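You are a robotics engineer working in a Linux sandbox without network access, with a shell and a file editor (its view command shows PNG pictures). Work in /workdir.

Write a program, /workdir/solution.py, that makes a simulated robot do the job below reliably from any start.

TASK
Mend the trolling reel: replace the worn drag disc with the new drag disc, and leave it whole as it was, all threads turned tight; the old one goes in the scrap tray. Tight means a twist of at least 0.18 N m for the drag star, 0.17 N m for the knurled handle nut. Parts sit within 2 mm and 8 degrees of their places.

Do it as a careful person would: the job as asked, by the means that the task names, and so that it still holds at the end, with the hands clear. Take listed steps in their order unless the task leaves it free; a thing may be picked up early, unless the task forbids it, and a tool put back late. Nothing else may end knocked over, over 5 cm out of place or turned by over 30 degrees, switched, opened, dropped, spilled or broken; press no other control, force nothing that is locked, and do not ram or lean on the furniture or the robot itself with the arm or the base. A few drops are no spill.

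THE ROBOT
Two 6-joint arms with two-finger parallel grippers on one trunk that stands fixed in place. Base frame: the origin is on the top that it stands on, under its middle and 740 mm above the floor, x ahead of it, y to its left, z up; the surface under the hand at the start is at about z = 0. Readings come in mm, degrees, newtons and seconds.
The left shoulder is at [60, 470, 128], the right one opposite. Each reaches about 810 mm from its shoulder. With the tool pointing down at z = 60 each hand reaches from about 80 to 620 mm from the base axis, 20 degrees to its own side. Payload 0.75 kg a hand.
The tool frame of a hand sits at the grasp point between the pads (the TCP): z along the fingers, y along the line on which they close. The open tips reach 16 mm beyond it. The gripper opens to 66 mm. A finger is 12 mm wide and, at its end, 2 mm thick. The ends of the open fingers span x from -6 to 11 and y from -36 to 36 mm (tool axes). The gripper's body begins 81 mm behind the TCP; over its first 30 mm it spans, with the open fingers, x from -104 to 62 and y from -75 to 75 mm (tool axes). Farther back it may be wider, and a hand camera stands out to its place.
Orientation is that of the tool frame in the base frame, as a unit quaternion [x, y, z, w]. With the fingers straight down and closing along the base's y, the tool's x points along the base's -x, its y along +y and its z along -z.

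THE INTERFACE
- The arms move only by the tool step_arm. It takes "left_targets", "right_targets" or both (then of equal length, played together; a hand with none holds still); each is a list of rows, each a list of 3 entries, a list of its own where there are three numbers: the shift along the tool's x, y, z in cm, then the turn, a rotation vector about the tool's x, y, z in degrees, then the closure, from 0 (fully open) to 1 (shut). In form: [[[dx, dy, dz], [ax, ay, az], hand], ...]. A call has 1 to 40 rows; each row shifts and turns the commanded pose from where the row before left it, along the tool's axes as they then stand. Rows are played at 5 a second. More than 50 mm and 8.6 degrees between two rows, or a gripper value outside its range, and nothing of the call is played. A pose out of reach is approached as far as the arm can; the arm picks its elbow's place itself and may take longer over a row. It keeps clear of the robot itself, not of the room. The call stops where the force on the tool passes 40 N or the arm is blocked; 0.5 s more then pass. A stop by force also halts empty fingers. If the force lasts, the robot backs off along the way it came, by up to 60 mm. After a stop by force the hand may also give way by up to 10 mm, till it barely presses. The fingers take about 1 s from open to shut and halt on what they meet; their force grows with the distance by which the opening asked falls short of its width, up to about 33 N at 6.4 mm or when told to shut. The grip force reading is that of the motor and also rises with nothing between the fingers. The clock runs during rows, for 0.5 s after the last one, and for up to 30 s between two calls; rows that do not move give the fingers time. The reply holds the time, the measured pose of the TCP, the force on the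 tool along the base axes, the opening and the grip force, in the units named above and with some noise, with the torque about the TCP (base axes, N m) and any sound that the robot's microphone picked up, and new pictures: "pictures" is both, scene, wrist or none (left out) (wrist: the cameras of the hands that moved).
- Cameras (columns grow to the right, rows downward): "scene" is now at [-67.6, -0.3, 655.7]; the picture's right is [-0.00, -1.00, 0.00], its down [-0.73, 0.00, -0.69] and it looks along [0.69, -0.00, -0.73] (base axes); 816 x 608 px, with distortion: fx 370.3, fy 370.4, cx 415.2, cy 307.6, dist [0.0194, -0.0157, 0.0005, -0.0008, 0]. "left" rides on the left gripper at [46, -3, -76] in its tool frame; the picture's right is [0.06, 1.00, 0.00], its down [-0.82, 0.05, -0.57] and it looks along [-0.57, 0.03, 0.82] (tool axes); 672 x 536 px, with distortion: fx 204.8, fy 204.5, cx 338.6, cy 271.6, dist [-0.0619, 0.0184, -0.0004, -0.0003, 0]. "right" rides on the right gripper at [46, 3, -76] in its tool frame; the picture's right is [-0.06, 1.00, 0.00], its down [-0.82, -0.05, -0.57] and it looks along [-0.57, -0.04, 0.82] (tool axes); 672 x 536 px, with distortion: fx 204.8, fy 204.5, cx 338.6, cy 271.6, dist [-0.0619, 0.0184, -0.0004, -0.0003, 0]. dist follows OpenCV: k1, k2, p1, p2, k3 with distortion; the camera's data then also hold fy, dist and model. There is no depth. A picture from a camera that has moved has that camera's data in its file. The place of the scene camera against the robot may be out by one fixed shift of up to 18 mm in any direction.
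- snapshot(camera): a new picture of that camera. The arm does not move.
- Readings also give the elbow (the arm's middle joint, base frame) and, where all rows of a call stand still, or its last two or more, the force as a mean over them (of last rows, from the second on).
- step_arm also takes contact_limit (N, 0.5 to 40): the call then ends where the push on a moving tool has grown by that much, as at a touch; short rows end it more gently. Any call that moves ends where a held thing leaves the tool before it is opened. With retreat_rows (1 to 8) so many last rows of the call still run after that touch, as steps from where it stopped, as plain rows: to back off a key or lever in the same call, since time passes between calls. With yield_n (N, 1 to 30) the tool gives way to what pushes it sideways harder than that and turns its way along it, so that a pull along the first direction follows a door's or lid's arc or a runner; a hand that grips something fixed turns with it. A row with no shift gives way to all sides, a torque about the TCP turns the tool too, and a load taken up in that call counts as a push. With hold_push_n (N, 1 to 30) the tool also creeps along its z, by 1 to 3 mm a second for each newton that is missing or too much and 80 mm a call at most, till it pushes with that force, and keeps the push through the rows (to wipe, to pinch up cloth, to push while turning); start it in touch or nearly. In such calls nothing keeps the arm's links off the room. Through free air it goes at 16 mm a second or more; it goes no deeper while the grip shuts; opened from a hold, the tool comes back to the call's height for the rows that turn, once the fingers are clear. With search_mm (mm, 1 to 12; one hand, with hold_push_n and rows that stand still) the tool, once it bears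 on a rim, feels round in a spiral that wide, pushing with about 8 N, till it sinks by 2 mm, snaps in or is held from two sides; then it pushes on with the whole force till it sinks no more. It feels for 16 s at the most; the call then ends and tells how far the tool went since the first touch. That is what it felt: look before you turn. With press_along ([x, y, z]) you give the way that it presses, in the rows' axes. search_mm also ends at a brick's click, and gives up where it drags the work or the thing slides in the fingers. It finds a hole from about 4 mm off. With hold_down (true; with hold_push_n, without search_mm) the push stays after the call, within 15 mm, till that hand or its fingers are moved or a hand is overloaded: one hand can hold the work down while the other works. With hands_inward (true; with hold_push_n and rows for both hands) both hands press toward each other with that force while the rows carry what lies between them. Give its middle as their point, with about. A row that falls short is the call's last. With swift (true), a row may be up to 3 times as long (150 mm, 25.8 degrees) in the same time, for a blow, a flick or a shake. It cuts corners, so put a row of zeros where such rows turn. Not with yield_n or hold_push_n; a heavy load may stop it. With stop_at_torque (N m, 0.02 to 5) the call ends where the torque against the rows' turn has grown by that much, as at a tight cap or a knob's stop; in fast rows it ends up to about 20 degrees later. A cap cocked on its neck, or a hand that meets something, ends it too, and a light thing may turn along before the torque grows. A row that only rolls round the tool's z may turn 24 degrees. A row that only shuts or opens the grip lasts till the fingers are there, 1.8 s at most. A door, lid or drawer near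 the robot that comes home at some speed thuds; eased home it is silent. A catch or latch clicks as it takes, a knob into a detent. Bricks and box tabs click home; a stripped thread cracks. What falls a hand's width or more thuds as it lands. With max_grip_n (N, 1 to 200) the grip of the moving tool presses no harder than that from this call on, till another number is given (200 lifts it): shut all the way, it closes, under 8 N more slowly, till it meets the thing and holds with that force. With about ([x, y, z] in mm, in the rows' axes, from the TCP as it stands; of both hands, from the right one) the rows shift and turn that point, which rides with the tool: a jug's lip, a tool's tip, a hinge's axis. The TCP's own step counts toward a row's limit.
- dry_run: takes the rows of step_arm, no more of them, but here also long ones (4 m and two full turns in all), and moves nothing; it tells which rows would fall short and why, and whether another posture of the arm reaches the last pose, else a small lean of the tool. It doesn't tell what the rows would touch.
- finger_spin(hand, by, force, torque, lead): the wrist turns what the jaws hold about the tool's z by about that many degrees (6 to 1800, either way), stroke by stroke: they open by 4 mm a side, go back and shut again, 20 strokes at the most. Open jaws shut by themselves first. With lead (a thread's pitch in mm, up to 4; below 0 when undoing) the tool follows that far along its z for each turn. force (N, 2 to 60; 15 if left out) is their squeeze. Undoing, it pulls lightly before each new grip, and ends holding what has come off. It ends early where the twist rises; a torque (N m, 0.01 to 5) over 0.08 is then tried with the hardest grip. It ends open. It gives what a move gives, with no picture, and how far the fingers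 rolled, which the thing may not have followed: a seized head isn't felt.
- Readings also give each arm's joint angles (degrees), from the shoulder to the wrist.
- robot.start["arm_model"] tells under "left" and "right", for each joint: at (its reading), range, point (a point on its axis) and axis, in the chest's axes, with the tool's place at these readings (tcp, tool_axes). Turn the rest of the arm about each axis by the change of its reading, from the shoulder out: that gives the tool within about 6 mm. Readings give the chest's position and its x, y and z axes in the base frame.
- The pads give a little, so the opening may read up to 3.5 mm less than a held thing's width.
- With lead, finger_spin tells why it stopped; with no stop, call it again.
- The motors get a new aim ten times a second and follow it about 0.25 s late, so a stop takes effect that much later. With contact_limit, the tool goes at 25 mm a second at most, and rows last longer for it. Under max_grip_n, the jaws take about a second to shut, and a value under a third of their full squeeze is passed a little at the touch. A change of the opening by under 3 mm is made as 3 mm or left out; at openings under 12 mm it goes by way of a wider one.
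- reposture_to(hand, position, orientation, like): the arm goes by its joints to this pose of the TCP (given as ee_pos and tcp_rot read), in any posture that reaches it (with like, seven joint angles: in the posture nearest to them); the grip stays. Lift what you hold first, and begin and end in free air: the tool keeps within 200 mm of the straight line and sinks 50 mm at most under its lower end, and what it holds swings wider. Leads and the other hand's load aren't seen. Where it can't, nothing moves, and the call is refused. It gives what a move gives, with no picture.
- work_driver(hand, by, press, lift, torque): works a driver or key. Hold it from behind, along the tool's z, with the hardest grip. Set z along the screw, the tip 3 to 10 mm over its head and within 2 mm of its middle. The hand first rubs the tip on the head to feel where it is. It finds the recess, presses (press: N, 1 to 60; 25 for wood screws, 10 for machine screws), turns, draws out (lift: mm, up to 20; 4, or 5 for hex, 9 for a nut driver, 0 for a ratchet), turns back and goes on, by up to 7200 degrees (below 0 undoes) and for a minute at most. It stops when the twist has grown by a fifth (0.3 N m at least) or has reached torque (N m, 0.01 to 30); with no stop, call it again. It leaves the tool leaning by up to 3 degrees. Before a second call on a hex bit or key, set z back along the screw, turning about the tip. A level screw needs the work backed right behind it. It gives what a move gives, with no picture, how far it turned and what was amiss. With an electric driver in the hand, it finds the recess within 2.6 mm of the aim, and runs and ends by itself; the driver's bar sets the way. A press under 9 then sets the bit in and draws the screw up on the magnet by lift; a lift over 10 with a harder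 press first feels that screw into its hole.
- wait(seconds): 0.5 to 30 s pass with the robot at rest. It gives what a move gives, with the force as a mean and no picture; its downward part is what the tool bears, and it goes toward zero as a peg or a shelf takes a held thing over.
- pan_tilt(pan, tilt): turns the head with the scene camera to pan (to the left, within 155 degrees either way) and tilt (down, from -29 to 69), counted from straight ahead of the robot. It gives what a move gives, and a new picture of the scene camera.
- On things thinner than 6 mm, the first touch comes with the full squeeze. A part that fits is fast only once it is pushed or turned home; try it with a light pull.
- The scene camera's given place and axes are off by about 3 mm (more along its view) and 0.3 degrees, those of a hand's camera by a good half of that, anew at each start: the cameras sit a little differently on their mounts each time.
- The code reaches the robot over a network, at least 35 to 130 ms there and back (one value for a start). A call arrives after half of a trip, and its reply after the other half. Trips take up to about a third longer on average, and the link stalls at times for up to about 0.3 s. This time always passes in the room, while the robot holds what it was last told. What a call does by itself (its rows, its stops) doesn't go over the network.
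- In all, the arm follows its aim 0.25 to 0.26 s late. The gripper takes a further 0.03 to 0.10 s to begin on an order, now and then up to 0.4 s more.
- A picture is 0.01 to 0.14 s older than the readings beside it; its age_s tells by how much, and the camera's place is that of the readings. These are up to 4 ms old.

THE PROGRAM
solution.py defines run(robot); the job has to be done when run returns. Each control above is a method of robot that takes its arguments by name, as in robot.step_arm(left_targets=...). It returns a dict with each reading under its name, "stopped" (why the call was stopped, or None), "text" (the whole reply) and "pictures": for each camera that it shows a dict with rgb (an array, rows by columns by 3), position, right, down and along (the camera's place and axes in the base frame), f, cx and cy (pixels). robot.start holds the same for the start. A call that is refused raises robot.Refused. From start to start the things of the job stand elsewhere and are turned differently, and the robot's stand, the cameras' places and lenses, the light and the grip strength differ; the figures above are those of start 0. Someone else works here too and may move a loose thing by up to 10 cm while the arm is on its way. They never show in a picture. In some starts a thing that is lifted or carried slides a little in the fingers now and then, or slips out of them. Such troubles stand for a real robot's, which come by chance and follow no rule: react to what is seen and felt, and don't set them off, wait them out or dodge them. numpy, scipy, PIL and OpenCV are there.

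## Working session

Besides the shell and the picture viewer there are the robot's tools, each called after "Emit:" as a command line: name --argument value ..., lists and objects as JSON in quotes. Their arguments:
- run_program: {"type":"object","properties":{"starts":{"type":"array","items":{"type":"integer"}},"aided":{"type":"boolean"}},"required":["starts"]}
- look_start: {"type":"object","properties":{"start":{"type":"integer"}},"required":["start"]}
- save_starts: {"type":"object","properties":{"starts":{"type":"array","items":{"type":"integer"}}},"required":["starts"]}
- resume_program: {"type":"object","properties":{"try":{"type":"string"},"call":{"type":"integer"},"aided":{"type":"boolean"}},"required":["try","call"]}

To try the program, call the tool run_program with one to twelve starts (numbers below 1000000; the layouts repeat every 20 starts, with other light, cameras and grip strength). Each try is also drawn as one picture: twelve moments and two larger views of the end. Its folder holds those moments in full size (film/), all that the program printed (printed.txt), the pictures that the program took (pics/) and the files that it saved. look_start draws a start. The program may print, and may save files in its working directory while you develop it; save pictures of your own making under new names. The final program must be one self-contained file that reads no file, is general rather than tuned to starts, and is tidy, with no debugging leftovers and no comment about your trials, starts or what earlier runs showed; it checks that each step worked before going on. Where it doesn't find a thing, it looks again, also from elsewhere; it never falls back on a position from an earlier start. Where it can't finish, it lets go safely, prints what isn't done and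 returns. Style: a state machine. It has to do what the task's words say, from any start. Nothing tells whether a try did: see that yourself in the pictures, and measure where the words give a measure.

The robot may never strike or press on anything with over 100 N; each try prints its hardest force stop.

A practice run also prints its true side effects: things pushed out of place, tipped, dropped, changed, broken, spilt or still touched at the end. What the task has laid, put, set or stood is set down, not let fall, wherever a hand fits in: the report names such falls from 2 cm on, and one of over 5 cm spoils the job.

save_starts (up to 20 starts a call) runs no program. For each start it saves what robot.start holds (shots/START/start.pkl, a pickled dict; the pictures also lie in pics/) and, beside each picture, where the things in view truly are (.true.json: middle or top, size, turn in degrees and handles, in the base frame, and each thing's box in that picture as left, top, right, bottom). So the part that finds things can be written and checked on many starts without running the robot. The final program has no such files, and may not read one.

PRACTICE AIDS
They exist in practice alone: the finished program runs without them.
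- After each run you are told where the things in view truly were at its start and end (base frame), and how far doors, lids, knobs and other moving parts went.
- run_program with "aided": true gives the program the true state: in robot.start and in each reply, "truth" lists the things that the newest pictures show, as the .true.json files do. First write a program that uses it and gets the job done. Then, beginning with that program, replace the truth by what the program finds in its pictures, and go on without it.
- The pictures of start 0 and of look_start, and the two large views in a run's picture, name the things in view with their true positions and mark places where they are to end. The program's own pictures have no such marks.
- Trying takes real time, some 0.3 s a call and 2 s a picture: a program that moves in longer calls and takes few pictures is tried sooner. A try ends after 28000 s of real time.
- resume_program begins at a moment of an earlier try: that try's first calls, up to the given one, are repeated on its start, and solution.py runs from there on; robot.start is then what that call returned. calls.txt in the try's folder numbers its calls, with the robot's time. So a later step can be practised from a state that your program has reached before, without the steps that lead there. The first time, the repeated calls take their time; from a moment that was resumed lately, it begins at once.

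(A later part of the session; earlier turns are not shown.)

```bash
cd /workdir; cat src/d_parts.py src/e_bench.py
```

```text
# ---------------------------------------------------------------- the loose parts


def tints(c):
    r, g, b = c[..., 0], c[..., 1], c[..., 2]
    total, span = r + g + b + 1e-3, c.max(-1) - c.min(-1)
    return {"red": (r > 0.46 * total) & (g - b < 0.25 * (r - b)),
            "yellow": (r - b > 0.1 * total) & (g - b > 0.55 * (r - b)),
            "orange": (r - b > 0.14 * total) & (g - b > 0.25 * (r - b)) & (g - b < 0.65 * (r - b)) & (total > 1.2),
            "blue": b - r > 0.1 * total,
            "dull": (total < 1.9) & (span < 0.12 * total + 0.03) & (b - r < 0.05 * total),
            "plain": (span < 0.14 * total + 0.03) & (total > 0.6)}


LEVEL = (10, 10, 1.0, 0.3, 0.3, 8)
ASKEW = (10, 10, 2.5, 6, 6, 8)
IN_HAND = (5, 5, 2, 3, 3, 8)
ON_SHAFT = (1.0, 1.0, 1.0, 0.3, 0.3, 8)


class Part:
    """A loose part, in its own frame: the origin is the middle of its underside.

    seat: height of that underside on the reel; tips: height of the fingertips above it in a grip;
    grips: for each tilt (about x) in which it can lie, where the pads take it (x, z) and its width there;
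    solids and rims: what gives its edges; face: points that show its tint;
    period: the turn after which it looks the same (0 if round).
    """

    def __init__(self, name, tint, seat, tips, grips, solids, rims, face, period=0):
        self.name, self.tint, self.seat, self.tips, self.grips = name, tint, seat, tips, grips
        self.solids, self.rims, self.face, self.period = solids, rims, face, period
        self.underside = solids, [rim * [1, 1, 0, 1, 1, 1] for rim in rims]
        self.points = np.vstack([*(solid[::2] for solid in solids), *(rim[::3, :3] for rim in rims + self.underside[1])])
        self.height = self.points[:, 2].max()
        self.reach = np.linalg.norm(self.points[:, :2], axis=1).max()
        self.turns = self.tight = self.flange = 0.0

    def body(self, p, rot):
        return self.points @ rot.T + p

    def middle(self, p, rot):
        return p + rot[:, 2] * self.height / 2

    def grip(self, rot):
        return self.grips[min(self.grips, key=lambda rest: abs(rest - tilt(rot)))]

    def opening(self, rot):
        return min(FULL_OPENING, self.grip(rot)[2] + 16)

    def grip_point(self, p, rot, turns):
        """Where the TCP has to be for a grip, in that attitude, on the part at this pose."""
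        x, z, _ = self.grip(rot)
        middle, axes = p + rot @ [x, 0.0, z], hand_axes(turns)
        lowest = self.body(p, rot)[:, 2].min() + min(self.tips, 1.0) + 5 * abs(axes[2, 0])
        depth = min(z - self.tips if tilt(rot) < 45 else 7.0, (lowest - middle[2]) / axes[2, 2])
        return tips_at(middle + depth * axes[:, 2], turns)

    def grip_yaws(self, rot, preferred):
        """The yaws of the hand that fit the part in this pose."""
        if abs(tilt(rot) - 90) < (45 if self.period else 68):
            first, step = np.degrees(np.arctan2(rot[1, 2], rot[0, 2])), 180
        else:
            first, step = (heading(rot), self.period) if self.period else (preferred, 15)
        return wrap(first, step) + np.arange(-360, 361, step)

    def chain(self, view, p, rot, gap=2.0):
        """The edges that the view would show of the part at this pose, in the part's frame."""
        camera = rot.T @ (view.p - p), rot.T @ view.rot
        solids, rims = self.underside if camera[0][2] < 0 else (self.solids, self.rims)
        if 0 <= camera[0][2] < self.height + 10 and not self.period:
            rims = []
        return np.vstack([silhouette(view, solid, camera, gap) for solid in solids] + rims), camera

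    def fit(self, view, p, rot, spread, reaches=(3, 2, 1.5)):
        """Fits the edges, from a pose near by; gives the pose and the share of edges that were found."""
        pivot, x = self.middle(p, rot), np.zeros(6)

        def pose(x):
            return pivot + x[:3] + turn(x[3:]) @ (p - pivot), turn(x[3:]) @ rot

        for reach in reaches:
            chain, camera = self.chain(view, *pose(x))
            points, pixels, normals = traced_edges(view, chain, camera)
            shown = view.shows(pixels)
            if shown.sum() < max(12, 0.35 * len(pixels)):
                return p, rot, 0.0
            points, pixels, normals = points[shown], pixels[shown], normals[shown]
            offsets, change = sharpest_edges(view, pixels, normals, reach)
            edges, weight = pixels + normals * offsets[:, None], np.clip(change / 0.04, 0, 1)

            def residual(x):
                at, axes = pose(x)
                return ((view.project(points @ axes.T + at) - edges) * normals).sum(1) * weight

            x, _, errors = robust_fit(residual, spread, reach / 3, x)
        return *pose(x), float(((abs(errors) < 0.7 * weight) & (change > 0.02)).mean())

    def has_tint(self, view, p, rot):
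        pixels = view.project(self.face @ rot.T + p)
        return view.shows(pixels).any() and tints(view.sample(pixels[None])[0])[self.tint][view.shows(pixels)].mean() > 0.45

    def locate(self, view, p, rot, radius, spread=LEVEL):
        """The pose of the part, within the radius of the given one and turned about as that is; or None."""
        veers = range(-15, 16, 5) if self.period or tilt(rot) > 20 else [0]
        merit, *pose = best_of(self.match(view, p, radius, [(np.zeros(3), about_z(veer) @ rot) for veer in veers], spread))
        return pose if merit > 0.8 else None

    def sight(self, view, spot, radius, rest=0, spread=LEVEL):
        """Likenesses (merit, position, axes) of the part, lying at that tilt and any yaw, at the spot's height."""
        tipped, poses = turn([rest, 0, 0]), []
        for yaw in range(0, 360 if rest % 180 else self.period or 1, 6 if self.period else 15):
            rot = about_z(yaw) @ tipped
            poses.append((-self.middle(0, rot) * FLAT - self.body(0, rot)[:, 2].min() * UP, rot))
        return self.match(view, spot, radius, poses, spread)

    def match(self, view, spot, radius, poses, spread):
        found = []
        for score, p, rot in self.candidates(view, spot, radius, poses)[:4]:
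            p, rot, share = self.fit(view, p, rot, spread)
            found += [(score + share, p, rot)] * bool(self.has_tint(view, p, rot))
        return found

    def candidates(self, view, spot, radius, poses):
        """Where, within the radius, the picture's edges run as the part's would in one of the poses; the best first."""
        level, found = spot[2] + poses[0][0][2] + (self.face @ poses[0][1][2]).mean(), []
        steps = np.arange(-np.ceil((radius - 26) / 50), (radius + 24) / 50) * 50.0
        for tile in (spot + [dx, dy, 0] for dx in steps for dy in steps if np.hypot(dx, dy) < radius + 30):
            if (tile - view.p) @ view.rot[:, 2] < 0.4 * length(tile - view.p):
                continue
            gap = max(0.5, 0.8 * length(tile - view.p) / view.matrix[0, 0])
            half, span = int((self.reach + self.height) / gap) + 2, int(min(radius, 26) / gap) + 1
            axis = np.arange(-half - span, half + span + 1) * gap
            grid = np.stack([*np.meshgrid(tile[0] + axis, tile[1] + axis), np.full((len(axis),) * 2, level)], -1)
            pixels = view.project(grid)
            free = (view.sample(pixels, view.free) > 0.99).astype(np.float32)
            patch = view.sample(pixels)
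            if free.mean() < 0.2 or (tints(patch)[self.tint] * free).sum() * gap ** 2 < 0.4 * self.reach ** 2:
                continue
            field = edge_field(patch) * free[..., None]
            best = (0.0,)
            for offset, rot in poses:
                chain = self.chain(view, tile + offset, rot)[0]
                ends = [(chain[:, :3] + k * chain[:, 3:]) @ rot.T + tile + offset - view.p for k in (0, 0.05)]
                flat, ahead = (view.p[:2] + e[:, :2] * (level - view.p[2]) / e[:, 2:] - tile[:2] for e in ends)
                twice = 2 * np.arctan2(*(ahead - flat).T[::-1])
                cells = np.clip(np.round(flat / gap).astype(int) + half, 0, 2 * half)
                stamp = np.zeros((2 * half + 1, 2 * half + 1, 3), np.float32)
                np.add.at(stamp, (cells[:, 1], cells[:, 0]), np.c_[-np.cos(twice), -np.sin(twice), np.ones(len(twice))])
                count = cv2.matchTemplate(free, stamp[..., 2].copy(), cv2.TM_CCORR)
                score = cv2.matchTemplate(field, stamp[..., :2].copy(), cv2.TM_CCORR) / np.maximum(count, 0.6 * len(twice) + 1)
                _, value, _, cell = cv2.minMaxLoc(score)
                if value > best[0]:
                    best = value, tile + offset + np.r_[(np.array(cell) - span) * gap, 0], rot
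            if best[0] > 0.2:
                found.append(best)
        return sorted(found, key=lambda entry: -entry[0])


def best_of(likenesses):
    return max(likenesses, key=lambda entry: entry[0], default=(0.0, None, None))


def edge_field(patch):
    """Per pixel, the doubled angle of the colour gradient, as a vector of length up to one."""
    patch = cv2.GaussianBlur(np.sqrt(np.minimum(patch, 1.6) + 0.05), (0, 0), 0.8)
    gx, gy = (cv2.Sobel(patch, cv2.CV_32F, i, 1 - i, scale=1 / 8) for i in (1, 0))
    xx, yy, xy = ((a * b).mean(-1) for a, b in ((gx, gx), (gy, gy), (gx, gy)))
    return np.stack([xx - yy, 2 * xy], -1) / (xx + yy + 0.015 ** 2)[..., None]


def bore(radius, z):
    return [trace(ring(radius, z, n=28), 2.0)] if radius else []


def round_part(name, tint, seat, profiles, hole, tips, grip, face, rests=(0, 90)):
    return Part(name, tint, seat, tips, {rest: (0.0, *grip) for rest in rests},
                [lathe(profile, n=40) for profile in profiles], bore(hole, profiles[-1][-1][1]), ring(*face, n=24))


STAR_ARM = [(9.6, -5.5), (25.6, -3.6), (28.3, 0.0), (25.6, 3.6)]
STAR_RIM = [about_z(60 * k + 30) @ [x, y, 9.0] for k in range(6) for x, y in STAR_ARM]
CRANK_RIMS = [trace([(x0, y, 6.0), (x1, y, 6.0)], 2.0, False) for x0, x1 in ((-40, -15), (15, 40)) for y in (-6.4, 6.4)]
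CRANK_RIMS += [trace([(-x, -y, 7.0), (x, -y, 7.0), (x, y, 7.0), (-x, y, 7.0)], 1.0, margin=1.0) for x, y in ((11, 9.2), (4.2, 3.5))]
CRANK_KNOBS = [lathe([(3.0, 7.0), (8.3, 25.0), (7.0, 30.0)], (x, 0.0), 20) for x in (-51.5, 51.5)]

NUT = round_part("handle nut", "yellow", 152.0, [[(12.3, 0.0), (12.3, 12.0), (9.5, 16.0)]], 0, 3.5, (7.0, 23.5),
                 (7.0, 16.0), (0, 90, 180))
CRANK = Part("crank", "plain", 145.0, 0.8, {0: (0.0, 3.5, 17.8), 92: (51.5, 24.0, 15.6), 180: (0.0, 3.5, 17.8)},
             CRANK_KNOBS, CRANK_RIMS, block((-35, -25, -8, 8, 25, 35), (-3.0, 3.0), (7.0,)), 180)
STAR = Part("drag star", "plain", 134.0, 0.8, {0: (0.0, 4.5, 55.0)}, [],
            [trace(STAR_RIM, 1.5, margin=0.7), trace(ring(5.4, 9.0, n=20), 2.0)], ring(15.0, 9.0, n=12)[1::2], 60)
SPACER = round_part("spacer sleeve", "plain", 122.0, [[(9.0, 0.0), (9.0, 12.0)]], 5.5, 1.0, (6.0, 16.8), (7.2, 12.0))
SPRING = round_part("spring stack", "blue", 114.0, [[(12.0, 0.0), (12.0, 8.0)]], 5.5, 0.5, (4.0, 22.8), (8.7, 8.0))
COVER = round_part("gear cover", "red", 88.0, [[(27.0, 0.0), (27.0, 20.0), (25.0, 22.0)]], 9.7, 6.0, (11.0, 52.8),
                   (17.0, 22.0), (0, 90, 180))
PLATE = round_part("pressure plate", "plain", 102.0, [[(18.7, 0.0), (18.7, 4.0)], [(9.0, 4.0), (9.0, 12.0)]], 5.5, 5.0,
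                   (8.5, 16.8), (14.0, 4.0), (0,))
WORN = round_part("worn disc", "dull", 96.0, [[(18.8, 0.0), (18.8, 6.0)]], 5.3, 0.8, (3.0, 36.5), (12.0, 6.0))
NEW = round_part("new disc", "orange", 96.0, [[(18.8, 0.0), (18.8, 6.0)]], 5.3, 0.5, (3.0, 36.5), (12.0, 6.0))

TRAY_RIM = np.vstack([ring(9.0, 22.0, (46 * x, 46 * y), 16)[4 * k:4 * k + 5 if k < 3 else None]
                      for k, (x, y) in enumerate(((1, 1), (-1, 1), (-1, -1), (1, -1)))])
TRAY = Part("scrap tray", "blue", 0.0, 0.0, {}, [np.vstack([TRAY_RIM, TRAY_RIM * [0.92, 0.92, 0]])], [],
            block((-50, 0, 50), (-50, 50), (20.0,)), 90)
STAND = round_part("stand", "plain", 0.0, [[(24.0, 0.0), (24.0, 16.0)]], 0, 0.0, (), (22.0, 3.0))
TRAY_FLOOR = 4.0

NUT.turns, NUT.tight = 6.3, 0.17
STAR.turns, STAR.tight = 3.0, 0.18
PLATE.flange = 4.0
PLATE.grips.update({rest: (0.0, 2.0, 36.3) for rest in (90, 140, 180)})
NUT.underside = NUT.solids, bore(4.0, 0.0)
COVER.underside = COVER.solids, bore(24.5, 0.0)
PLATE.underside = PLATE.solids[:1], bore(5.5, 0.0)
ABOVE_THE_DISC = [PLATE, COVER, SPRING, SPACER, STAR, CRANK, NUT]
# ---------------------------------------------------------------- room to move

CRUISE = 205.0
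FINGER_GIRTH = np.array([(-55, -25, 35, 42), (-40, -16, 25, 25), (-20, -10, 19, 10), (0, -6, 13, 5), (TIP, -3, 9, 2.5)])
GRIPPER_BODY = np.vstack([block(np.linspace(30, 66, 4), np.linspace(-25, 25, 4), (-60,)),
                          block(np.linspace(-104, 62, 11), np.linspace(-75, 75, 10), (-81,)),
                          block((-104, -50, 0, 62), (-75, -25, 25, 75), (-120,)), ring(60.0, -170.0, n=12), ring(60.0, -220.0, n=12)])


def hand_shape(width):
    """Points on the outside of the hand, in the tool frame."""
    points = [GRIPPER_BODY]
    for z in np.linspace(-55, TIP, 10):
        back, front, thickness = (np.interp(z, FINGER_GIRTH[:, 0], FINGER_GIRTH[:, k]) for k in (1, 2, 3))
        sideways = width / 2 + np.array([0, thickness / 2, thickness])
        points.append(block(np.linspace(back, front, 3), np.r_[sideways, -sideways], (z,)))
    return np.vstack(points)


def find_leaflet(view):
    """The pose of the standing leaflet's lower edge, found by that edge and the print behind it; or None."""
    soft = cv2.GaussianBlur(view.image.mean(-1), (0, 0), 0.7)
    printed = (np.hypot(cv2.Sobel(soft, -1, 1, 0), cv2.Sobel(soft, -1, 0, 1)) > 0.35).astype(np.float32)
    flat = np.stack([*np.meshgrid(np.arange(250, 800, 3.0), np.arange(-720, 720, 3.0)), np.zeros((480, 184))], -1)
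    best, found = 0.45, None
    for yaw in range(-30, 31, 2):
        grid = flat @ about_z(yaw).T
        pixels = view.project(grid)
        level, busy = view.sample(pixels, soft), cv2.blur(view.sample(pixels, printed), (12, 1))
        rise = np.clip(np.roll(level, -2, 1) - np.roll(level, 1, 1), -0.15, 0.15) / 0.15
        score = cv2.blur(rise + np.roll(busy, -16, 1) - 2 * np.roll(busy, 9, 1), (1, 140))[:, 16:-30]
        _, value, _, (column, row) = cv2.minMaxLoc(score)
        if value > best:
            best, found = value, (grid[row, column + 16], about_z(yaw))
    return found


class Bench:
    """What is known of where things are: the reel, the parts on its shaft, and the things that lie about."""

    def __init__(self, reel, feet):
        self.reel, self.feet = reel, feet
        self.fitted = [WORN] + ABOVE_THE_DISC
        self.lying = {}
        self.leaflet = None
        self.crank_yaw = reel.yaw - 90

    def seat(self, part):
        return self.reel.axis(part.seat), about_z(self.crank_yaw if part is CRANK else self.reel.yaw)

    def lay(self, part, p, rot):
        self.lying[part] = p, rot
        if part is NEW and p[2] == STAND.height:
            self.lying[STAND] = p * FLAT, np.eye(3)

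    def in_tray(self, part):
        if part not in self.lying:
            return False
        p, rot = self.lying[TRAY]
        return abs((part.middle(*self.lying[part]) - p) @ rot).max() < 36 and part.middle(*self.lying[part])[2] < 25

    def obstacles(self, but=None):
        """Upright boxes with round corners: x, y, yaw, half length, half width, corner radius, height."""
        boxes = [(36.5, 0, 85, 70.5, 0, 10), (36.5, 0, 12, 92, 0, 10), (*CAGE, 0, 0, 54, 88), (88, 0, 20, 64, 0, 66),
                 (0, 0, 0, 0, 22, WORN.seat), (0, 0, 0, 0, 6, SHAFT_TOP)]
        rows = [(*self.reel.place([x, y, 0])[:2], self.reel.yaw, *size) for x, y, *size in boxes]
        for part, (p, rot) in [*((part, self.seat(part)) for part in self.fitted), *self.lying.items()]:
            if part is TRAY:
                rows += [(*p[:2], heading(rot), 46, 46, 9, TRAY_FLOOR)]
                rows += [(*(p + rot @ about_z(k)[:, 1] * 51)[:2], heading(rot) + k, 50, 0, 4, 22) for k in range(0, 360, 90)]
            elif part is not but:
                size = (51, 0, 10 + 6 * abs(rot[2, 1])) if part is CRANK else (0, 0, part.reach)
                rows += [(*part.middle(p, rot)[:2], heading(rot), *size, part.body(p, rot)[:, 2].max())]
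        if self.leaflet:
            p, rot = self.leaflet
            rows += [(*(p + rot[:, 0] * (92 + 0.45 * z))[:2], heading(rot), 100, 220, 0, z + 30) for z in range(0, 250, 30)]
        rows += [(*foot[:2], 0, 0, 0, *size) for foot in self.feet for size in ((105, 40), (72, 190))]
        return np.array(rows + [(0, 0, 0, 0, 0, 65, 700)])

    def gaps(self, points, but=None, floor=0.0):
        """For each point, and each obstacle higher than the floor: how far the point is beside it, and how far above."""
        boxes = self.obstacles(but)
        boxes = boxes[boxes[:, 6] > floor]
        dx, dy = points[:, :1] - boxes[:, 0], points[:, 1:2] - boxes[:, 1]
        c, s = np.cos(np.radians(boxes[:, 2])), np.sin(np.radians(boxes[:, 2]))
        along, across = abs(c * dx + s * dy) - boxes[:, 3], abs(c * dy - s * dx) - boxes[:, 4]
        return np.hypot(np.maximum(along, 0), np.maximum(across, 0)) - boxes[:, 5], points[:, 2:] - boxes[:, 6]

    def clearance(self, points, but=None, floor=0.0):
        return float(np.maximum(*self.gaps(points, but, floor)).min())

    def room(self, shape, p, turns, but=None, floor=0.0):
        """How far the shape stays from all that rises above the floor, and the gripper's body from the bench."""
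        points = shape @ hand_axes(turns).T + p
        return min(self.clearance(points, but, floor + 2.5), points[:len(GRIPPER_BODY), 2].min() - 3)

    def least_height(self, shape, p, turns, margin, floor):
        """How high the TCP has to be over p for the shape to clear everything by the margin, and the bench by `floor`."""
        points = shape @ hand_axes(turns).T + p * FLAT
        beside, above = self.gaps(points)
        return float(max(np.where(beside < margin, margin - above, 0.0).max(), floor - points[:, 2].min()))

    def levels(self, spot, radius, part):
        """The heights on which the part could lie within the radius of the spot."""
        beside, above = self.gaps(spot[None] * FLAT)
        heights = np.r_[0.0, STAND.height * (part is NEW), -above[beside < radius]]
        return [z for z in np.unique(heights) if z < SHAFT_TOP and not ((heights < z) & (heights > z - 3.5)).any()]

    def settled(self, part, p, rot):
        """The pose of rest that is nearest to the given one."""
        rest = min(part.grips, key=lambda rest: abs(rest - tilt(rot)))
        middle, rested = part.middle(p, rot), about_z(heading(rot)) @ turn([rest, 0, 0])
        levels = self.levels(middle, part.reach, part)
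        level = min(levels, key=lambda z: abs(z - part.body(p, rot)[:, 2].min()))
        return (middle - part.middle(0, rested)) * FLAT + (level - part.body(0, rested)[:, 2].min()) * UP, rested

    def bears(self, part, p, rot):
        """Whether the part could lie at this pose: on something, and not inside anything."""
        body = part.body(p, rot)
        beside, above = self.gaps(np.vstack([body, part.middle(p, rot)]))
        resting = body[:, 2].min() < 4 + STAND.height * (part is NEW) or ((beside < 2) & (above < 4)).any()
        return resting and not ((beside[-1] < -2) & (above[-1] < -2)).any()
```

```bash
cd /workdir; cat src/f_hands.py
```

```text
# ---------------------------------------------------------------- moving, looking and gripping

MARGIN, WARY_MARGIN = 14.0, 35.0


class Worker:
    """What the states are made of; one arm works at a time."""

    def __init__(self, robot):
        self.robot = robot
        self.arms = [Arm(robot, "left"), Arm(robot, "right")]
        self.main = self.helper = self.arm = self.bench = None
        self.margin = MARGIN

    def other(self, arm):
        return self.arms[arm is self.arms[0]]

    def shape(self):
        arm = self.arm
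        points = hand_shape(arm.width)
        return np.vstack([points, arm.load.body(*arm.hold)]) if arm.load else points

    def way(self, goal, turns):
        """Joint angles that take the hand to the goal, just clear of what lies between; or None."""
        arm, shape = self.arm, self.shape()
        start, goal = np.r_[arm.position(), arm.attitude()], np.r_[goal, attitude(turns)]
        floor = self.margin + (21.0 if arm.load else 56.0)
        middle = arm.within_reach([250.0, (start[1] + goal[1]) / 2, CRUISE], stretch=0.9)
        for corners in ([start, goal], [start, np.r_[middle, attitude((start[3] + goal[3]) / 2)], goal]):
            track = [start]
            for a, b in zip(corners, corners[1:]):
                n = 3 * int(np.ceil(max(length((b - a)[:2]) / 30, length((b - a)[3:]) / 8.3, 1)))
                track += list(np.linspace(a, b, n + 1)[1:])
            heights = np.array([self.bench.least_height(shape, pose[:3], pose[3:], self.margin, floor) for pose in track])
            heights = np.array([heights[max(0, i - 3):i + 4].max() for i in range(0, len(track), 3)])
            heights[[0, -1]] = np.maximum(heights[[0, -1]], [start[2], goal[2]])
            track = np.array(track[::3])
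            along = np.r_[0, np.cumsum(np.linalg.norm(np.diff(track[:, :2], axis=0), axis=1))]
            track[:, 2] = (heights - 1.3 * abs(along - along[:, None])).max(1)
            path = arm.line([np.r_[arm.within_reach(pose[:3], pose[3:]), pose[3:]] for pose in track] + [goal])
            if path:
                return path
        return None

    def travel(self, goal, turns, path=None):
        arm = self.arm
        path = path or self.way(arm.within_reach(goal, turns, FULL_REACH - 0.002), turns)
        if path is None:
            raise Trouble("the %s hand finds no free way" % arm.side)
        arm.aim = attitude(turns)
        if not arm.follow(path):
            self.margin = WARY_MARGIN
            raise Trouble("the %s hand was stopped on its way" % arm.side)

    def hover(self, goal, turns):
        """Go to the goal, or as near above it as there is room."""
        goal = self.arm.within_reach(goal, turns)
        goal[2] = max(goal[2], self.bench.least_height(self.shape(), goal, turns, MARGIN, 0))
        self.travel(goal, turns)

    def visit(self, goal, yaw):
        """Go to a place to look from, if it has room and can be reached."""
        goal = self.arm.within_reach(goal, stretch=0.97)
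        path = self.bench.room(self.shape(), goal, yaw) > MARGIN - 1 and self.way(goal, yaw)
        if path:
            self.travel(goal, yaw, path)
        return bool(path)

    def peer(self, spot, height, veer=0.0):
        """A picture of the spot from above, with the camera on its far side from the reel; or None."""
        arm, bearing = self.arm, self.arm.bearing(spot)
        toward = self.bench.reel.place(np.r_[CAGE, 0]) - spot * FLAT
        yaw = np.degrees(np.arctan2(toward[1], toward[0])) if 50 < length(toward) < 170 else bearing
        yaw = bearing + np.clip(wrap(yaw + veer - bearing), -150, 150)
        goal = spot * FLAT - 15 * about_z(yaw)[:, 0]
        goal[2] = max(height, self.bench.least_height(hand_shape(FULL_OPENING), goal, yaw, self.margin, 0))
        if not self.visit(goal, yaw):
            return None
        if arm.closure > 0:
            arm.set_opening(FULL_OPENING)
        return self.look()

    def look(self, rough=False):
        """A picture from the hand; where it shows the reel well, the arm's calibration learns from it."""
        arm = self.arm
        view = arm.picture()
        if arm.width > FULL_OPENING - 1 and len(arm.calibration.shifts) < 7:
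            arm.calibration.add_fingers(view, FULL_OPENING)
        free = view.free.copy()
        if arm.load:
            view.hide(arm.load.body(*arm.held()))
        seen = self.bench.reel.fit(view, arm.position(), rough)
        if seen:
            arm.calibration.add_view(arm.q, *seen)
        view.p, view.rot = arm.calibration.camera(arm.q)
        view.free = free
        return view

    def overlook(self, pan, tilt):
        return View(self.robot.pan_tilt(pan=pan, tilt=tilt)["pictures"]["scene"])

    def rest(self):
        goal = np.array([300.0, 450.0 * np.sign(self.arm.chain.points[0, 1]), 280.0])
        p = self.arm.position()
        if abs(p[1] - goal[1]) > 40 or p[2] < 240:
            self.travel(goal, 0.0)

    def use(self, arm):
        """Let this arm work; the other one makes room, and an arm that has not seen the reel yet calibrates on it."""
        if self.arm is not arm:
            self.rest()
        self.arm = arm
        if not arm.calibrated:
            self.calibrate()

    def calibrate(self):
        arm, reel = self.arm, self.bench.reel
        outward = (arm.chain.points[0] - reel.foot) * FLAT
        outward /= length(outward)
        across, facing = np.cross(UP, outward), arm.bearing(reel.foot)
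        if arm is self.main:
            stops = [(0, 0, 245, 50), (0, 0, 220, -35), (100, -30, 220, 0), (80, 70, 235, 40), (-10, 70, 220, 60),
                     (0, 0, 215, 120), (150, 40, 180, 10)]
        else:
            stops = [(130, 0, 230, 0), (160, 60, 200, -20), (160, -70, 200, 25), (220, 0, 130, 0), (150, 0, 150, 0)]
        arm.set_opening(FULL_OPENING)
        for out, aside, height, veer in stops:
            if self.visit(reel.axis(height) + out * outward + aside * across, facing + veer):
                self.look(rough=len(arm.calibration.views) < 3)
        if len(arm.calibration.views) < 3:
            raise Trouble("the %s hand's camera does not make out the reel" % arm.side)
        if arm is self.main:
            top = tips_at(reel.axis(NUT.seat + NUT.height), facing)
            arm.set_opening(12)
            self.travel(top * FLAT + CRUISE * UP, facing)
            arm.move(top + 8 * UP, speed=50)
            if not self.feel_height(top):
                raise Trouble("the handle nut is not felt where it was seen")
            arm.move(top * FLAT + CRUISE * UP, free=False)
        arm.calibrated = True

    # ------------------------------------------------------------ choosing how to stand

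    def cheapest(self, arm, options, shape, target, bound, but=None, floor=0.0):
        """Of the options (cost, attitude), the best that the arm reaches with room to spare, if it is under the bound."""
        best = bound, None
        for cost, turns in sorted(options, key=lambda option: option[0]):
            if cost >= best[0]:
                break
            goal = target(turns)
            low, high = arm.yaw_range(goal)
            stretch = arm.stretch(goal + 15 * UP, turns) if low < turns[0] < high else 1.0
            if stretch < FULL_REACH - 0.002:
                room = self.bench.room(shape, goal, turns, but, floor)
                cost += 8 * max(0.0, 14 - room) + 4000 * max(0.0, stretch - 0.972)
                if room > 2 and cost < best[0] and arm.reaches(goal, turns):
                    best = cost, turns
        return best

    def stance(self, arm, part, p, rot, preferred=0.0, bound=np.inf):
        """Cost and attitude of the arm's best grip on a lying part; the hand leans for room, for reach or to right it."""
        options = []
        for yaw in part.grip_yaws(rot, preferred):
            for pitch in (0, 15, -15, 27, -27, 38, -38):
                turns = np.array([yaw, 0.0, pitch])
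                skew = 0 if part.period and tilt(rot) > 135 else tilt(DOWN @ hand_axes(turns).T @ rot)
                options.append((abs(yaw - preferred) / 4 + (80 + 2 * abs(pitch)) * (pitch != 0) + 10 * max(0, skew - 62), turns))
        return self.cheapest(arm, options, hand_shape(part.opening(rot)), lambda turns: part.grip_point(p, rot, turns),
                             bound, part, part.body(p, rot)[:, 2].min())

    def release_stance(self, spot, bound, floor=0.0):
        """Cost and attitude for setting the held part down on the spot, as near to upright as the hand can lean."""
        arm = self.arm
        hold, yaw = DOWN @ arm.hold[1], arm.yaw()
        righting = np.cross(hold[:, 2] + [0, 0.3 * (tilt(hold) > 160), 0], UP)[:2]
        righting *= min(round(tilt(hold)), 44) / max(length(righting), 1e-9)
        options = []
        for lean in [(0, 0), (0, 15), (0, -15)] + [righting * share for share in (1, 0.87, 0.7) if righting.any()]:
            rest = tilt(turn([*lean, 0]) @ hold) - max(0.0, tilt(hold) - 44)
            options += [(abs(veer) / 4 + 6 * rest, np.r_[yaw + veer, lean]) for veer in range(-300, 301, 20)]
        return self.cheapest(arm, options, hand_shape(min(FULL_OPENING, arm.grip + 16)),
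                             lambda turns: self.hand_for(spot, turns), bound, None, floor)

    def best_place(self, spots, receiver):
        """Of the spots (cost, place), the best for the held part, and the hand's attitude there."""
        arm, part = self.arm, self.arm.load
        wanted = 28.0 if tilt(DOWN @ arm.hold[1]) < 45 else 60.0
        best = np.inf, None, None
        for cost, spot in sorted(spots, key=lambda entry: entry[0]):
            if cost >= best[0]:
                break
            gap = self.bench.clearance(spot[None]) - part.grips[0][2] / 2
            if gap < 7 or cost + 5 * (wanted - gap) >= best[0]:
                continue
            extra, turns = self.release_stance(spot, best[0] - cost)
            if turns is not None:
                rot = about_z(heading(hand_axes(turns) @ arm.hold[1]))
                gap = self.bench.clearance(part.body(spot, rot) * FLAT)
                cost += extra + 5 * max(0.0, wanted - gap) if gap > 7 else np.inf
                if receiver and cost < best[0]:
                    cost += self.stance(receiver, part, spot, rot, bound=best[0] - cost + 1)[0]
                best = (cost, spot, turns) if cost < best[0] else best
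        return best[1:]

    # ------------------------------------------------------------ touching and holding

    def bear_down(self, goal):
        """Lower the hand towards the goal until it does not follow any more; gives how far above the goal it then is."""
        arm = self.arm
        step = np.clip(2.5 * (arm.radius(goal) / 380) ** 1.5, 1.2, 2.5)
        for _ in range(6):
            if arm.position()[2] > goal[2] + 4:
                arm.move(goal + 2 * UP, speed=25, free=False, contact_limit=16)
            for aim in arm.position()[2] - step * np.arange(1, 6):
                before = arm.position()[2]
                arm.move(np.r_[goal[:2], aim], speed=20, free=False, still=2)
                if before - arm.position()[2] < 0.28 * step and arm.force[2] > 4:
                    return arm.position()[2] - goal[2]
            if aim < goal[2] - 8:
                break
        return arm.position()[2] - goal[2]

    def feel_height(self, goal):
        """Touch down with the fingertips, which puts the TCP at the goal's height; tells whether it was there."""
        felt = abs(self.bear_down(goal)) < 6
        if felt:
            self.arm.calibration.add_touch(self.arm.q, goal[2])
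        return felt

    def reach_down(self, goal):
        arm = self.arm
        arm.move(goal + 6 * UP, speed=80)
        arm.settle(goal + 6 * UP)
        self.look()
        arm.move(goal, speed=30)
        arm.settle(goal)

    def close_on(self, part, p, rot, tolerance=2.5):
        """Shut the fingers on the part and check that they hold it."""
        arm = self.arm
        arm.set_opening(0)
        if arm.width < 3 or abs(arm.width - part.grip(rot)[2]) > tolerance:
            arm.set_opening(part.opening(rot))
            return False
        hand_p, hand_rot = arm.pose()
        x, z, _ = part.grip(rot)
        offset, axes = hand_rot.T @ (p - hand_p), hand_rot.T @ rot
        offset[1] = -(axes @ [x, 0.0, z])[1]
        arm.load, arm.grip, arm.hold = part, arm.width, (offset, squared(axes))
        return True

    def let_go(self):
        self.arm.load = None
        self.arm.set_opening(self.arm.grip + 16)

    def inspect_load(self, view):
        """Measure how the part sits in the fingers."""
        arm = self.arm
        found = arm.load.locate(view, *arm.held(), 12, IN_HAND)
        if found:
            hand_p, hand_rot = arm.pose()
            arm.hold = hand_rot.T @ (found[0] - hand_p), squared(hand_rot.T @ found[1])

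    def holds_square(self):
        """Whether the part sits in the fingers as it should for going on the shaft."""
        arm, part = self.arm, self.arm.load
        off = arm.hold[0] - [PAD, 0.0, TIP + part.tips]
        return (tilt(DOWN @ arm.hold[1]) < 1 and abs(arm.grip - part.grips[0][2]) < 2.5
                and length(off[:2]) < (3.0 if part.turns else 6.0) and abs(off[2]) < 6)

    def hand_for(self, p, turns=None):
        """Where the TCP has to be for the held part to stand on p."""
        arm = self.arm
        axes = hand_axes(arm.aim if turns is None else turns)
        tips = block((-2, 8), (-arm.grip / 2 - 2, arm.grip / 2 + 2), (TIP - 1,))
        lowest = (np.vstack([arm.load.body(*arm.hold), tips]) @ axes[2]).min()
        return p - np.r_[(axes @ arm.load.middle(*arm.hold))[:2], lowest]

    def comes_away(self):
        """Pull lightly on the held part; if it stays, the hand is put back."""
        arm = self.arm
        p = arm.position()
        arm.move(p + 6 * UP, free=False, still=2)
        if arm.position()[2] - p[2] > 2.2:
            return True
        arm.move(p, free=False)
        return False


def squared(hold):
    """The axes of a part in the fingers, with a tilt that is too small to be measured left out."""
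    return DOWN @ about_z(heading(DOWN @ hold)) if tilt(DOWN @ hold) < 7 else hold
```

```bash
cd /workdir; sed -n 1,290p src/g_job.py
```

```text
# ---------------------------------------------------------------- the job

WHOLE = [NEW] + ABOVE_THE_DISC
HEAD_POSES = [(0, 60), (0, 45), (30, 55), (-30, 55)]
MOST_ROUNDS = 14


class Job(Worker):
    """The state machine: each state is a method that returns the name of the next."""

    def __init__(self, robot):
        super().__init__(robot)
        self.part = self.last_seen = self.loose = self.handed = self.reason = None
        self.rounds = dict.fromkeys([None, WORN] + WHOLE, 0)
        self.hand_yaws, self.leads, self.attempts = {}, [], 0
        self.inspected = False

    def run(self, state="survey"):
        while state:
            try:
                state = getattr(self, state)()
            except (Trouble, self.robot.Refused) as trouble:
                self.reason = str(trouble)
                self.rounds[self.part] += 1
                state = "give_up" if state == "survey" or self.rounds[self.part] > MOST_ROUNDS else "recover"

    def survey(self):
        reel, places, leaflet = Reel.find(View(self.robot.start["pictures"]["scene"])), {}, None
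        for pose in HEAD_POSES:
            reel = reel or Reel.find(self.overlook(*pose))
        if reel is None:
            raise Trouble("the reel is not to be seen")
        self.bench = Bench(reel, [arm.chain.points[0] for arm in self.arms])
        self.main, self.helper = self.arms if reel.foot[1] > 0 else self.arms[::-1]
        self.arm = self.helper
        self.rest()
        for pose in HEAD_POSES:
            view = self.overlook(*pose)
            self.bench.leaflet = self.bench.leaflet or find_leaflet(view)
            for part, level, least in ((NEW, STAND.height, 1.25), (TRAY, 0.0, 1.0)):
                merit, p, rot = best_of(part.sight(view, np.array([300.0, 0.0, level]), 420))
                if merit > least:
                    self.bench.lay(part, np.r_[p[:2], level], rot)
            if NEW in self.bench.lying and TRAY in self.bench.lying:
                return "decide"
            self.arm = self.main
            self.rest()
        raise Trouble("the new disc or the scrap tray is not to be seen")

    def decide(self):
        fitted = self.bench.fitted
        if self.loose or fitted != WHOLE[:len(fitted)]:
            self.part = fitted[-1]
            return "take_off"
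        if not self.bench.in_tray(WORN):
            self.part = WORN
            return "fetch"
        if fitted != WHOLE:
            self.part = WHOLE[len(fitted)]
            return "fetch"
        return "finish" if self.inspected else "inspect"

    def route(self):
        """Where the part in the hand goes next."""
        fitted = self.bench.fitted
        if self.part is WORN:
            return "scrap" if self.scrapper() is self.arm else "hand_over"
        if self.arm is not self.main:
            return "hand_over"
        due = self.bench.in_tray(WORN) and fitted + [self.part] == WHOLE[:len(fitted) + 1]
        return "put_on" if due and self.holds_square() else "park"

    def scrapper(self):
        tray = self.bench.lying[TRAY][0] + 40 * UP
        return self.main if self.main.stretch(tray) < max(EASY_REACH, self.helper.stretch(tray)) else self.helper

    # ------------------------------------------------------------ taking apart

    def take_off(self):
        part, bench = self.part, self.bench
        p, rot = self.loose or bench.seat(part)
        self.last_seen = p
        self.use(self.main)
        arm = self.arm
        yaw = arm.bearing(p) + wrap(heading(rot) - arm.bearing(p), part.period) if part.period else 0.0
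        arm.set_opening(part.opening(rot))
        self.travel(tips_at(p, yaw) * FLAT + CRUISE * UP, yaw)
        view = self.look()
        if part.period:
            merit, _, seen = best_of(part.sight(view, p, 3, 0, ON_SHAFT))
            veer = wrap(heading(seen) - heading(rot), part.period) if merit > 1 else 0.0
            rot, yaw = about_z(veer) @ rot, yaw + veer
            if part is CRANK and not self.loose:
                bench.crank_yaw = heading(rot)
        if part.turns:
            self.undo(p, rot)
        else:
            arm.aim = attitude(yaw)
            self.reach_down(part.grip_point(p, rot, yaw))
            if not self.close_on(part, p, rot):
                raise Trouble("the fingers do not close on the %s" % part.name)
        bench.fitted.pop()
        self.loose = None
        self.lift_off()
        return "route"

    def lift_off(self):
        if not self.arm.move(self.hand_for(self.bench.reel.axis(SHAFT_TOP + 16)), free=False):
            raise Trouble("the %s sticks on the shaft" % self.part.name)

    def undo(self, p, rot):
        """Turn the threaded part until a light pull lifts it."""
        arm, part = self.arm, self.part
        low, high = arm.yaw_range(p)
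        yaw = low + (heading(rot) - low) % part.period if part.period else low
        goal = part.grip_point(p, rot, yaw)
        arm.move(goal * FLAT + CRUISE * UP, yaw)
        self.reach_down(goal)
        if not self.close_on(part, p, rot):
            raise Trouble("the fingers do not close on the %s" % part.name)
        for _ in range(int(part.turns * 2) + 4):
            before = arm.yaw()
            arm.roll(high - before, (high - before) / 360)
            if self.comes_away():
                return
            sweep = arm.yaw() - before
            p = np.r_[p[:2], min(p[2] + sweep / 360, part.seat + part.turns)]
            rot = self.grip_anew(p, about_z(sweep) @ rot, 0)
        raise Trouble("the %s does not come off its thread" % part.name)

    def grip_anew(self, p, rot, end):
        """Wind the open hand back to that end of its range and grip the threaded part again; gives the part's turn."""
        arm, part = self.arm, self.part
        limit, inward = arm.yaw_range(p)[end], 1 - 2 * end

        def fitting(rot):
            return limit + inward * (inward * (heading(rot) - limit) % part.period if part.period else 0.0)

        self.let_go()
        if part.period:
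            arm.lift(part.height + 5)
        arm.roll(fitting(rot) - arm.yaw())
        if part.period:
            merit, _, seen = best_of(part.sight(self.look(), p, 3, 0, ON_SHAFT))
            rot = about_z(heading(seen)) if merit > 0.8 else rot
            arm.move(part.grip_point(p, rot, fitting(rot)) + (part.height + 5) * UP, fitting(rot))
            arm.move(part.grip_point(p, rot, arm.aim), speed=40)
        arm.settle(part.grip_point(p, rot, arm.aim), 0.5, 3, 0.9)
        if not self.close_on(part, p, rot):
            raise Trouble("the fingers do not close on the %s" % part.name)
        return rot

    # ------------------------------------------------------------ setting down

    def park(self):
        arm, foot = self.arm, self.bench.reel.foot
        side, distance = np.sign(arm.chain.points[0, 1]), 150 + 25 * max(0, len(self.bench.fitted) - 1)

        def cost(p):
            return (abs(length(p - foot) - distance) / 3 + max(0, 320 - arm.radius(p)) + max(0, arm.radius(p) - 470)
                    + max(0, p[0] - 330) / 2 + max(0, 130 - side * (p[1] - foot[1])))

        spots = block(range(150, 441, 12), range(-540, 541, 12), (0,))
        return self.set_aside([(cost(p), p) for p in spots if 220 < arm.radius(p) < 560], None)

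    def hand_over(self):
        self.handed = self.part
        spots = [(max(arm.stretch(p + 30 * UP) for arm in self.arms), p)
                 for p in block(range(170, 431, 10), range(-160, 161, 10), (0,))]
        return self.set_aside([(1000 * max(0, far - 0.9), p) for far, p in spots if far < 1.06], self.other(self.arm))

    def set_aside(self, spots, receiver):
        """Set the part down on the best of the spots that is seen to be bare."""
        arm, part = self.arm, self.part
        for _ in range(8):
            spot, turns = self.best_place(spots, receiver)
            if spot is None:
                break
            self.travel(self.hand_for(spot + 55 * UP, turns), turns)
            view = self.look()
            self.inspect_load(view)
            view.hide(part.body(*arm.held()))
            outline = part.body(0, about_z(heading(arm.held()[1]))) * FLAT
            if view.is_bare(np.vstack([spot + outline * (k + 10 / part.reach) for k in np.linspace(0, 1, 8)])):
                return self.set_down(spot)
            spots = [(cost, p) for cost, p in spots if length(p - spot) > 30]
        raise Trouble("there is no free place for the %s" % part.name)

    def set_down(self, spot):
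        arm, part = self.arm, self.part
        goal = self.hand_for(spot)
        arm.move(goal + 8 * UP, speed=100)
        if self.bear_down(goal) > 9:
            arm.lift(30)
            raise Trouble("something is in the way under the %s" % part.name)
        arm.lift(0.3, free=False)
        p, rot = arm.held()
        self.last_seen = np.r_[part.middle(p, rot)[:2], spot[2]]
        self.hand_yaws[part] = arm.aim[0]
        self.let_go()
        arm.lift(part.height + 20, speed=100)
        found = tilt(rot) < 20 and part.locate(self.look(), self.last_seen, about_z(heading(rot)), 15)
        if not found or self.attempts:
            return "search"
        self.bench.lay(part, np.r_[found[0][:2], spot[2]], about_z(heading(found[1])))
        return "decide"

    def find_tray(self, view):
        merit, p, rot = best_of(TRAY.sight(view, self.bench.lying[TRAY][0], 130))
        if merit > 1.0:
            self.bench.lay(TRAY, p * FLAT, about_z(heading(rot)))
        return merit > 1.0

    def scrap(self):
        arm, bench = self.arm, self.bench
        for _ in range(4):
            middle = bench.lying[TRAY][0]
            self.hover(middle + [25, 0, 125], 0.0)
            view = self.look()
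            self.inspect_load(view)
            view.hide(WORN.body(*arm.held()))
            if not self.find_tray(view):
                self.hover(middle + [0, 180 * np.sign(arm.chain.points[0, 1]), 125], 0.0)
                if not any(self.find_tray(self.overlook(*pose)) for pose in HEAD_POSES):
                    raise Trouble("the scrap tray is not to be seen")
            elif length(bench.lying[TRAY][0] - middle) < 25:
                break
            if self.scrapper() is not arm:
                return "hand_over"
        spot = bench.lying[TRAY][0] + TRAY_FLOOR * UP
        turns = self.release_stance(spot, np.inf, TRAY_FLOOR)[1]
        if turns is None:
            raise Trouble("the hand has no room over the scrap tray")
        self.travel(self.hand_for(spot + 35 * UP, turns), turns)
        state = self.set_down(spot)
        if state == "decide":
            arm.lift(50, speed=100)
            self.find_tray(self.look())
        return state

    # ------------------------------------------------------------ picking up

    def fetch(self):
        part, bench = self.part, self.bench
        p, rot = bench.lying[part]
        self.last_seen = part.middle(p, rot)
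        preferred = self.hand_yaws.get(part, 0.0) + 50 * wrap(self.rounds[part], 3)
        arm = self.scrapper() if part is WORN else self.main
        cost, turns = self.stance(arm, part, p, rot, preferred)
        instead = self.stance(self.other(arm), part, p, rot, preferred, cost - 150)[1]
        if instead is not None and (turns is None or part is not self.handed):
            arm, turns = self.other(arm), instead
        if turns is None:
            raise Trouble("no hand gets at the %s" % part.name)
        self.use(arm)
        arm.set_opening(part.opening(rot))
        self.hover(part.grip_point(p, rot, turns[0]) * FLAT + (self.last_seen[2] + 78) * UP, turns[0])
        self.look_again()
        for attempt in range(3):
            p, rot = bench.lying[part]
            turns = self.stance(arm, part, p, rot, turns[0])[1]
            if turns is None:
                raise Trouble("the %s hand does not get at the %s" % (arm.side, part.name))
            goal = part.grip_point(p, rot, turns)
            goal[2] = tips_at(part.body(p, rot)[:, 2].max() + 6, turns)[2]
            if attempt and length(turns - arm.aim) < 12:
                arm.move(arm.within_reach(goal, turns), turns)
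            else:
                self.travel(goal, turns)
            if self.look_again() < 4:
                return "pick_up"
        raise Trouble("the %s does not keep its place" % part.name)

    def look_again(self):
        """Bring the lying part's pose up to date; gives how far any of it has moved."""
        part = self.part
        p, rot = self.bench.lying[part]
        level = min(abs(tilt(rot) - rest) for rest in part.grips) < 1
        found = part.locate(self.look(), p, rot, 20, LEVEL if level else ASKEW)
        if found is None:
            raise Trouble("the %s is not where it was" % part.name)
        if level:
            found = np.r_[found[0][:2], p[2]], about_z(angles(found[1] @ rot.T)[2]) @ rot
        self.bench.lay(part, *found)
        return length(found[0] - p)

    def pick_up(self):
        arm, part = self.arm, self.part
        p, rot = self.bench.lying[part]
        yaws = part.grip_yaws(rot, arm.aim[0])
```

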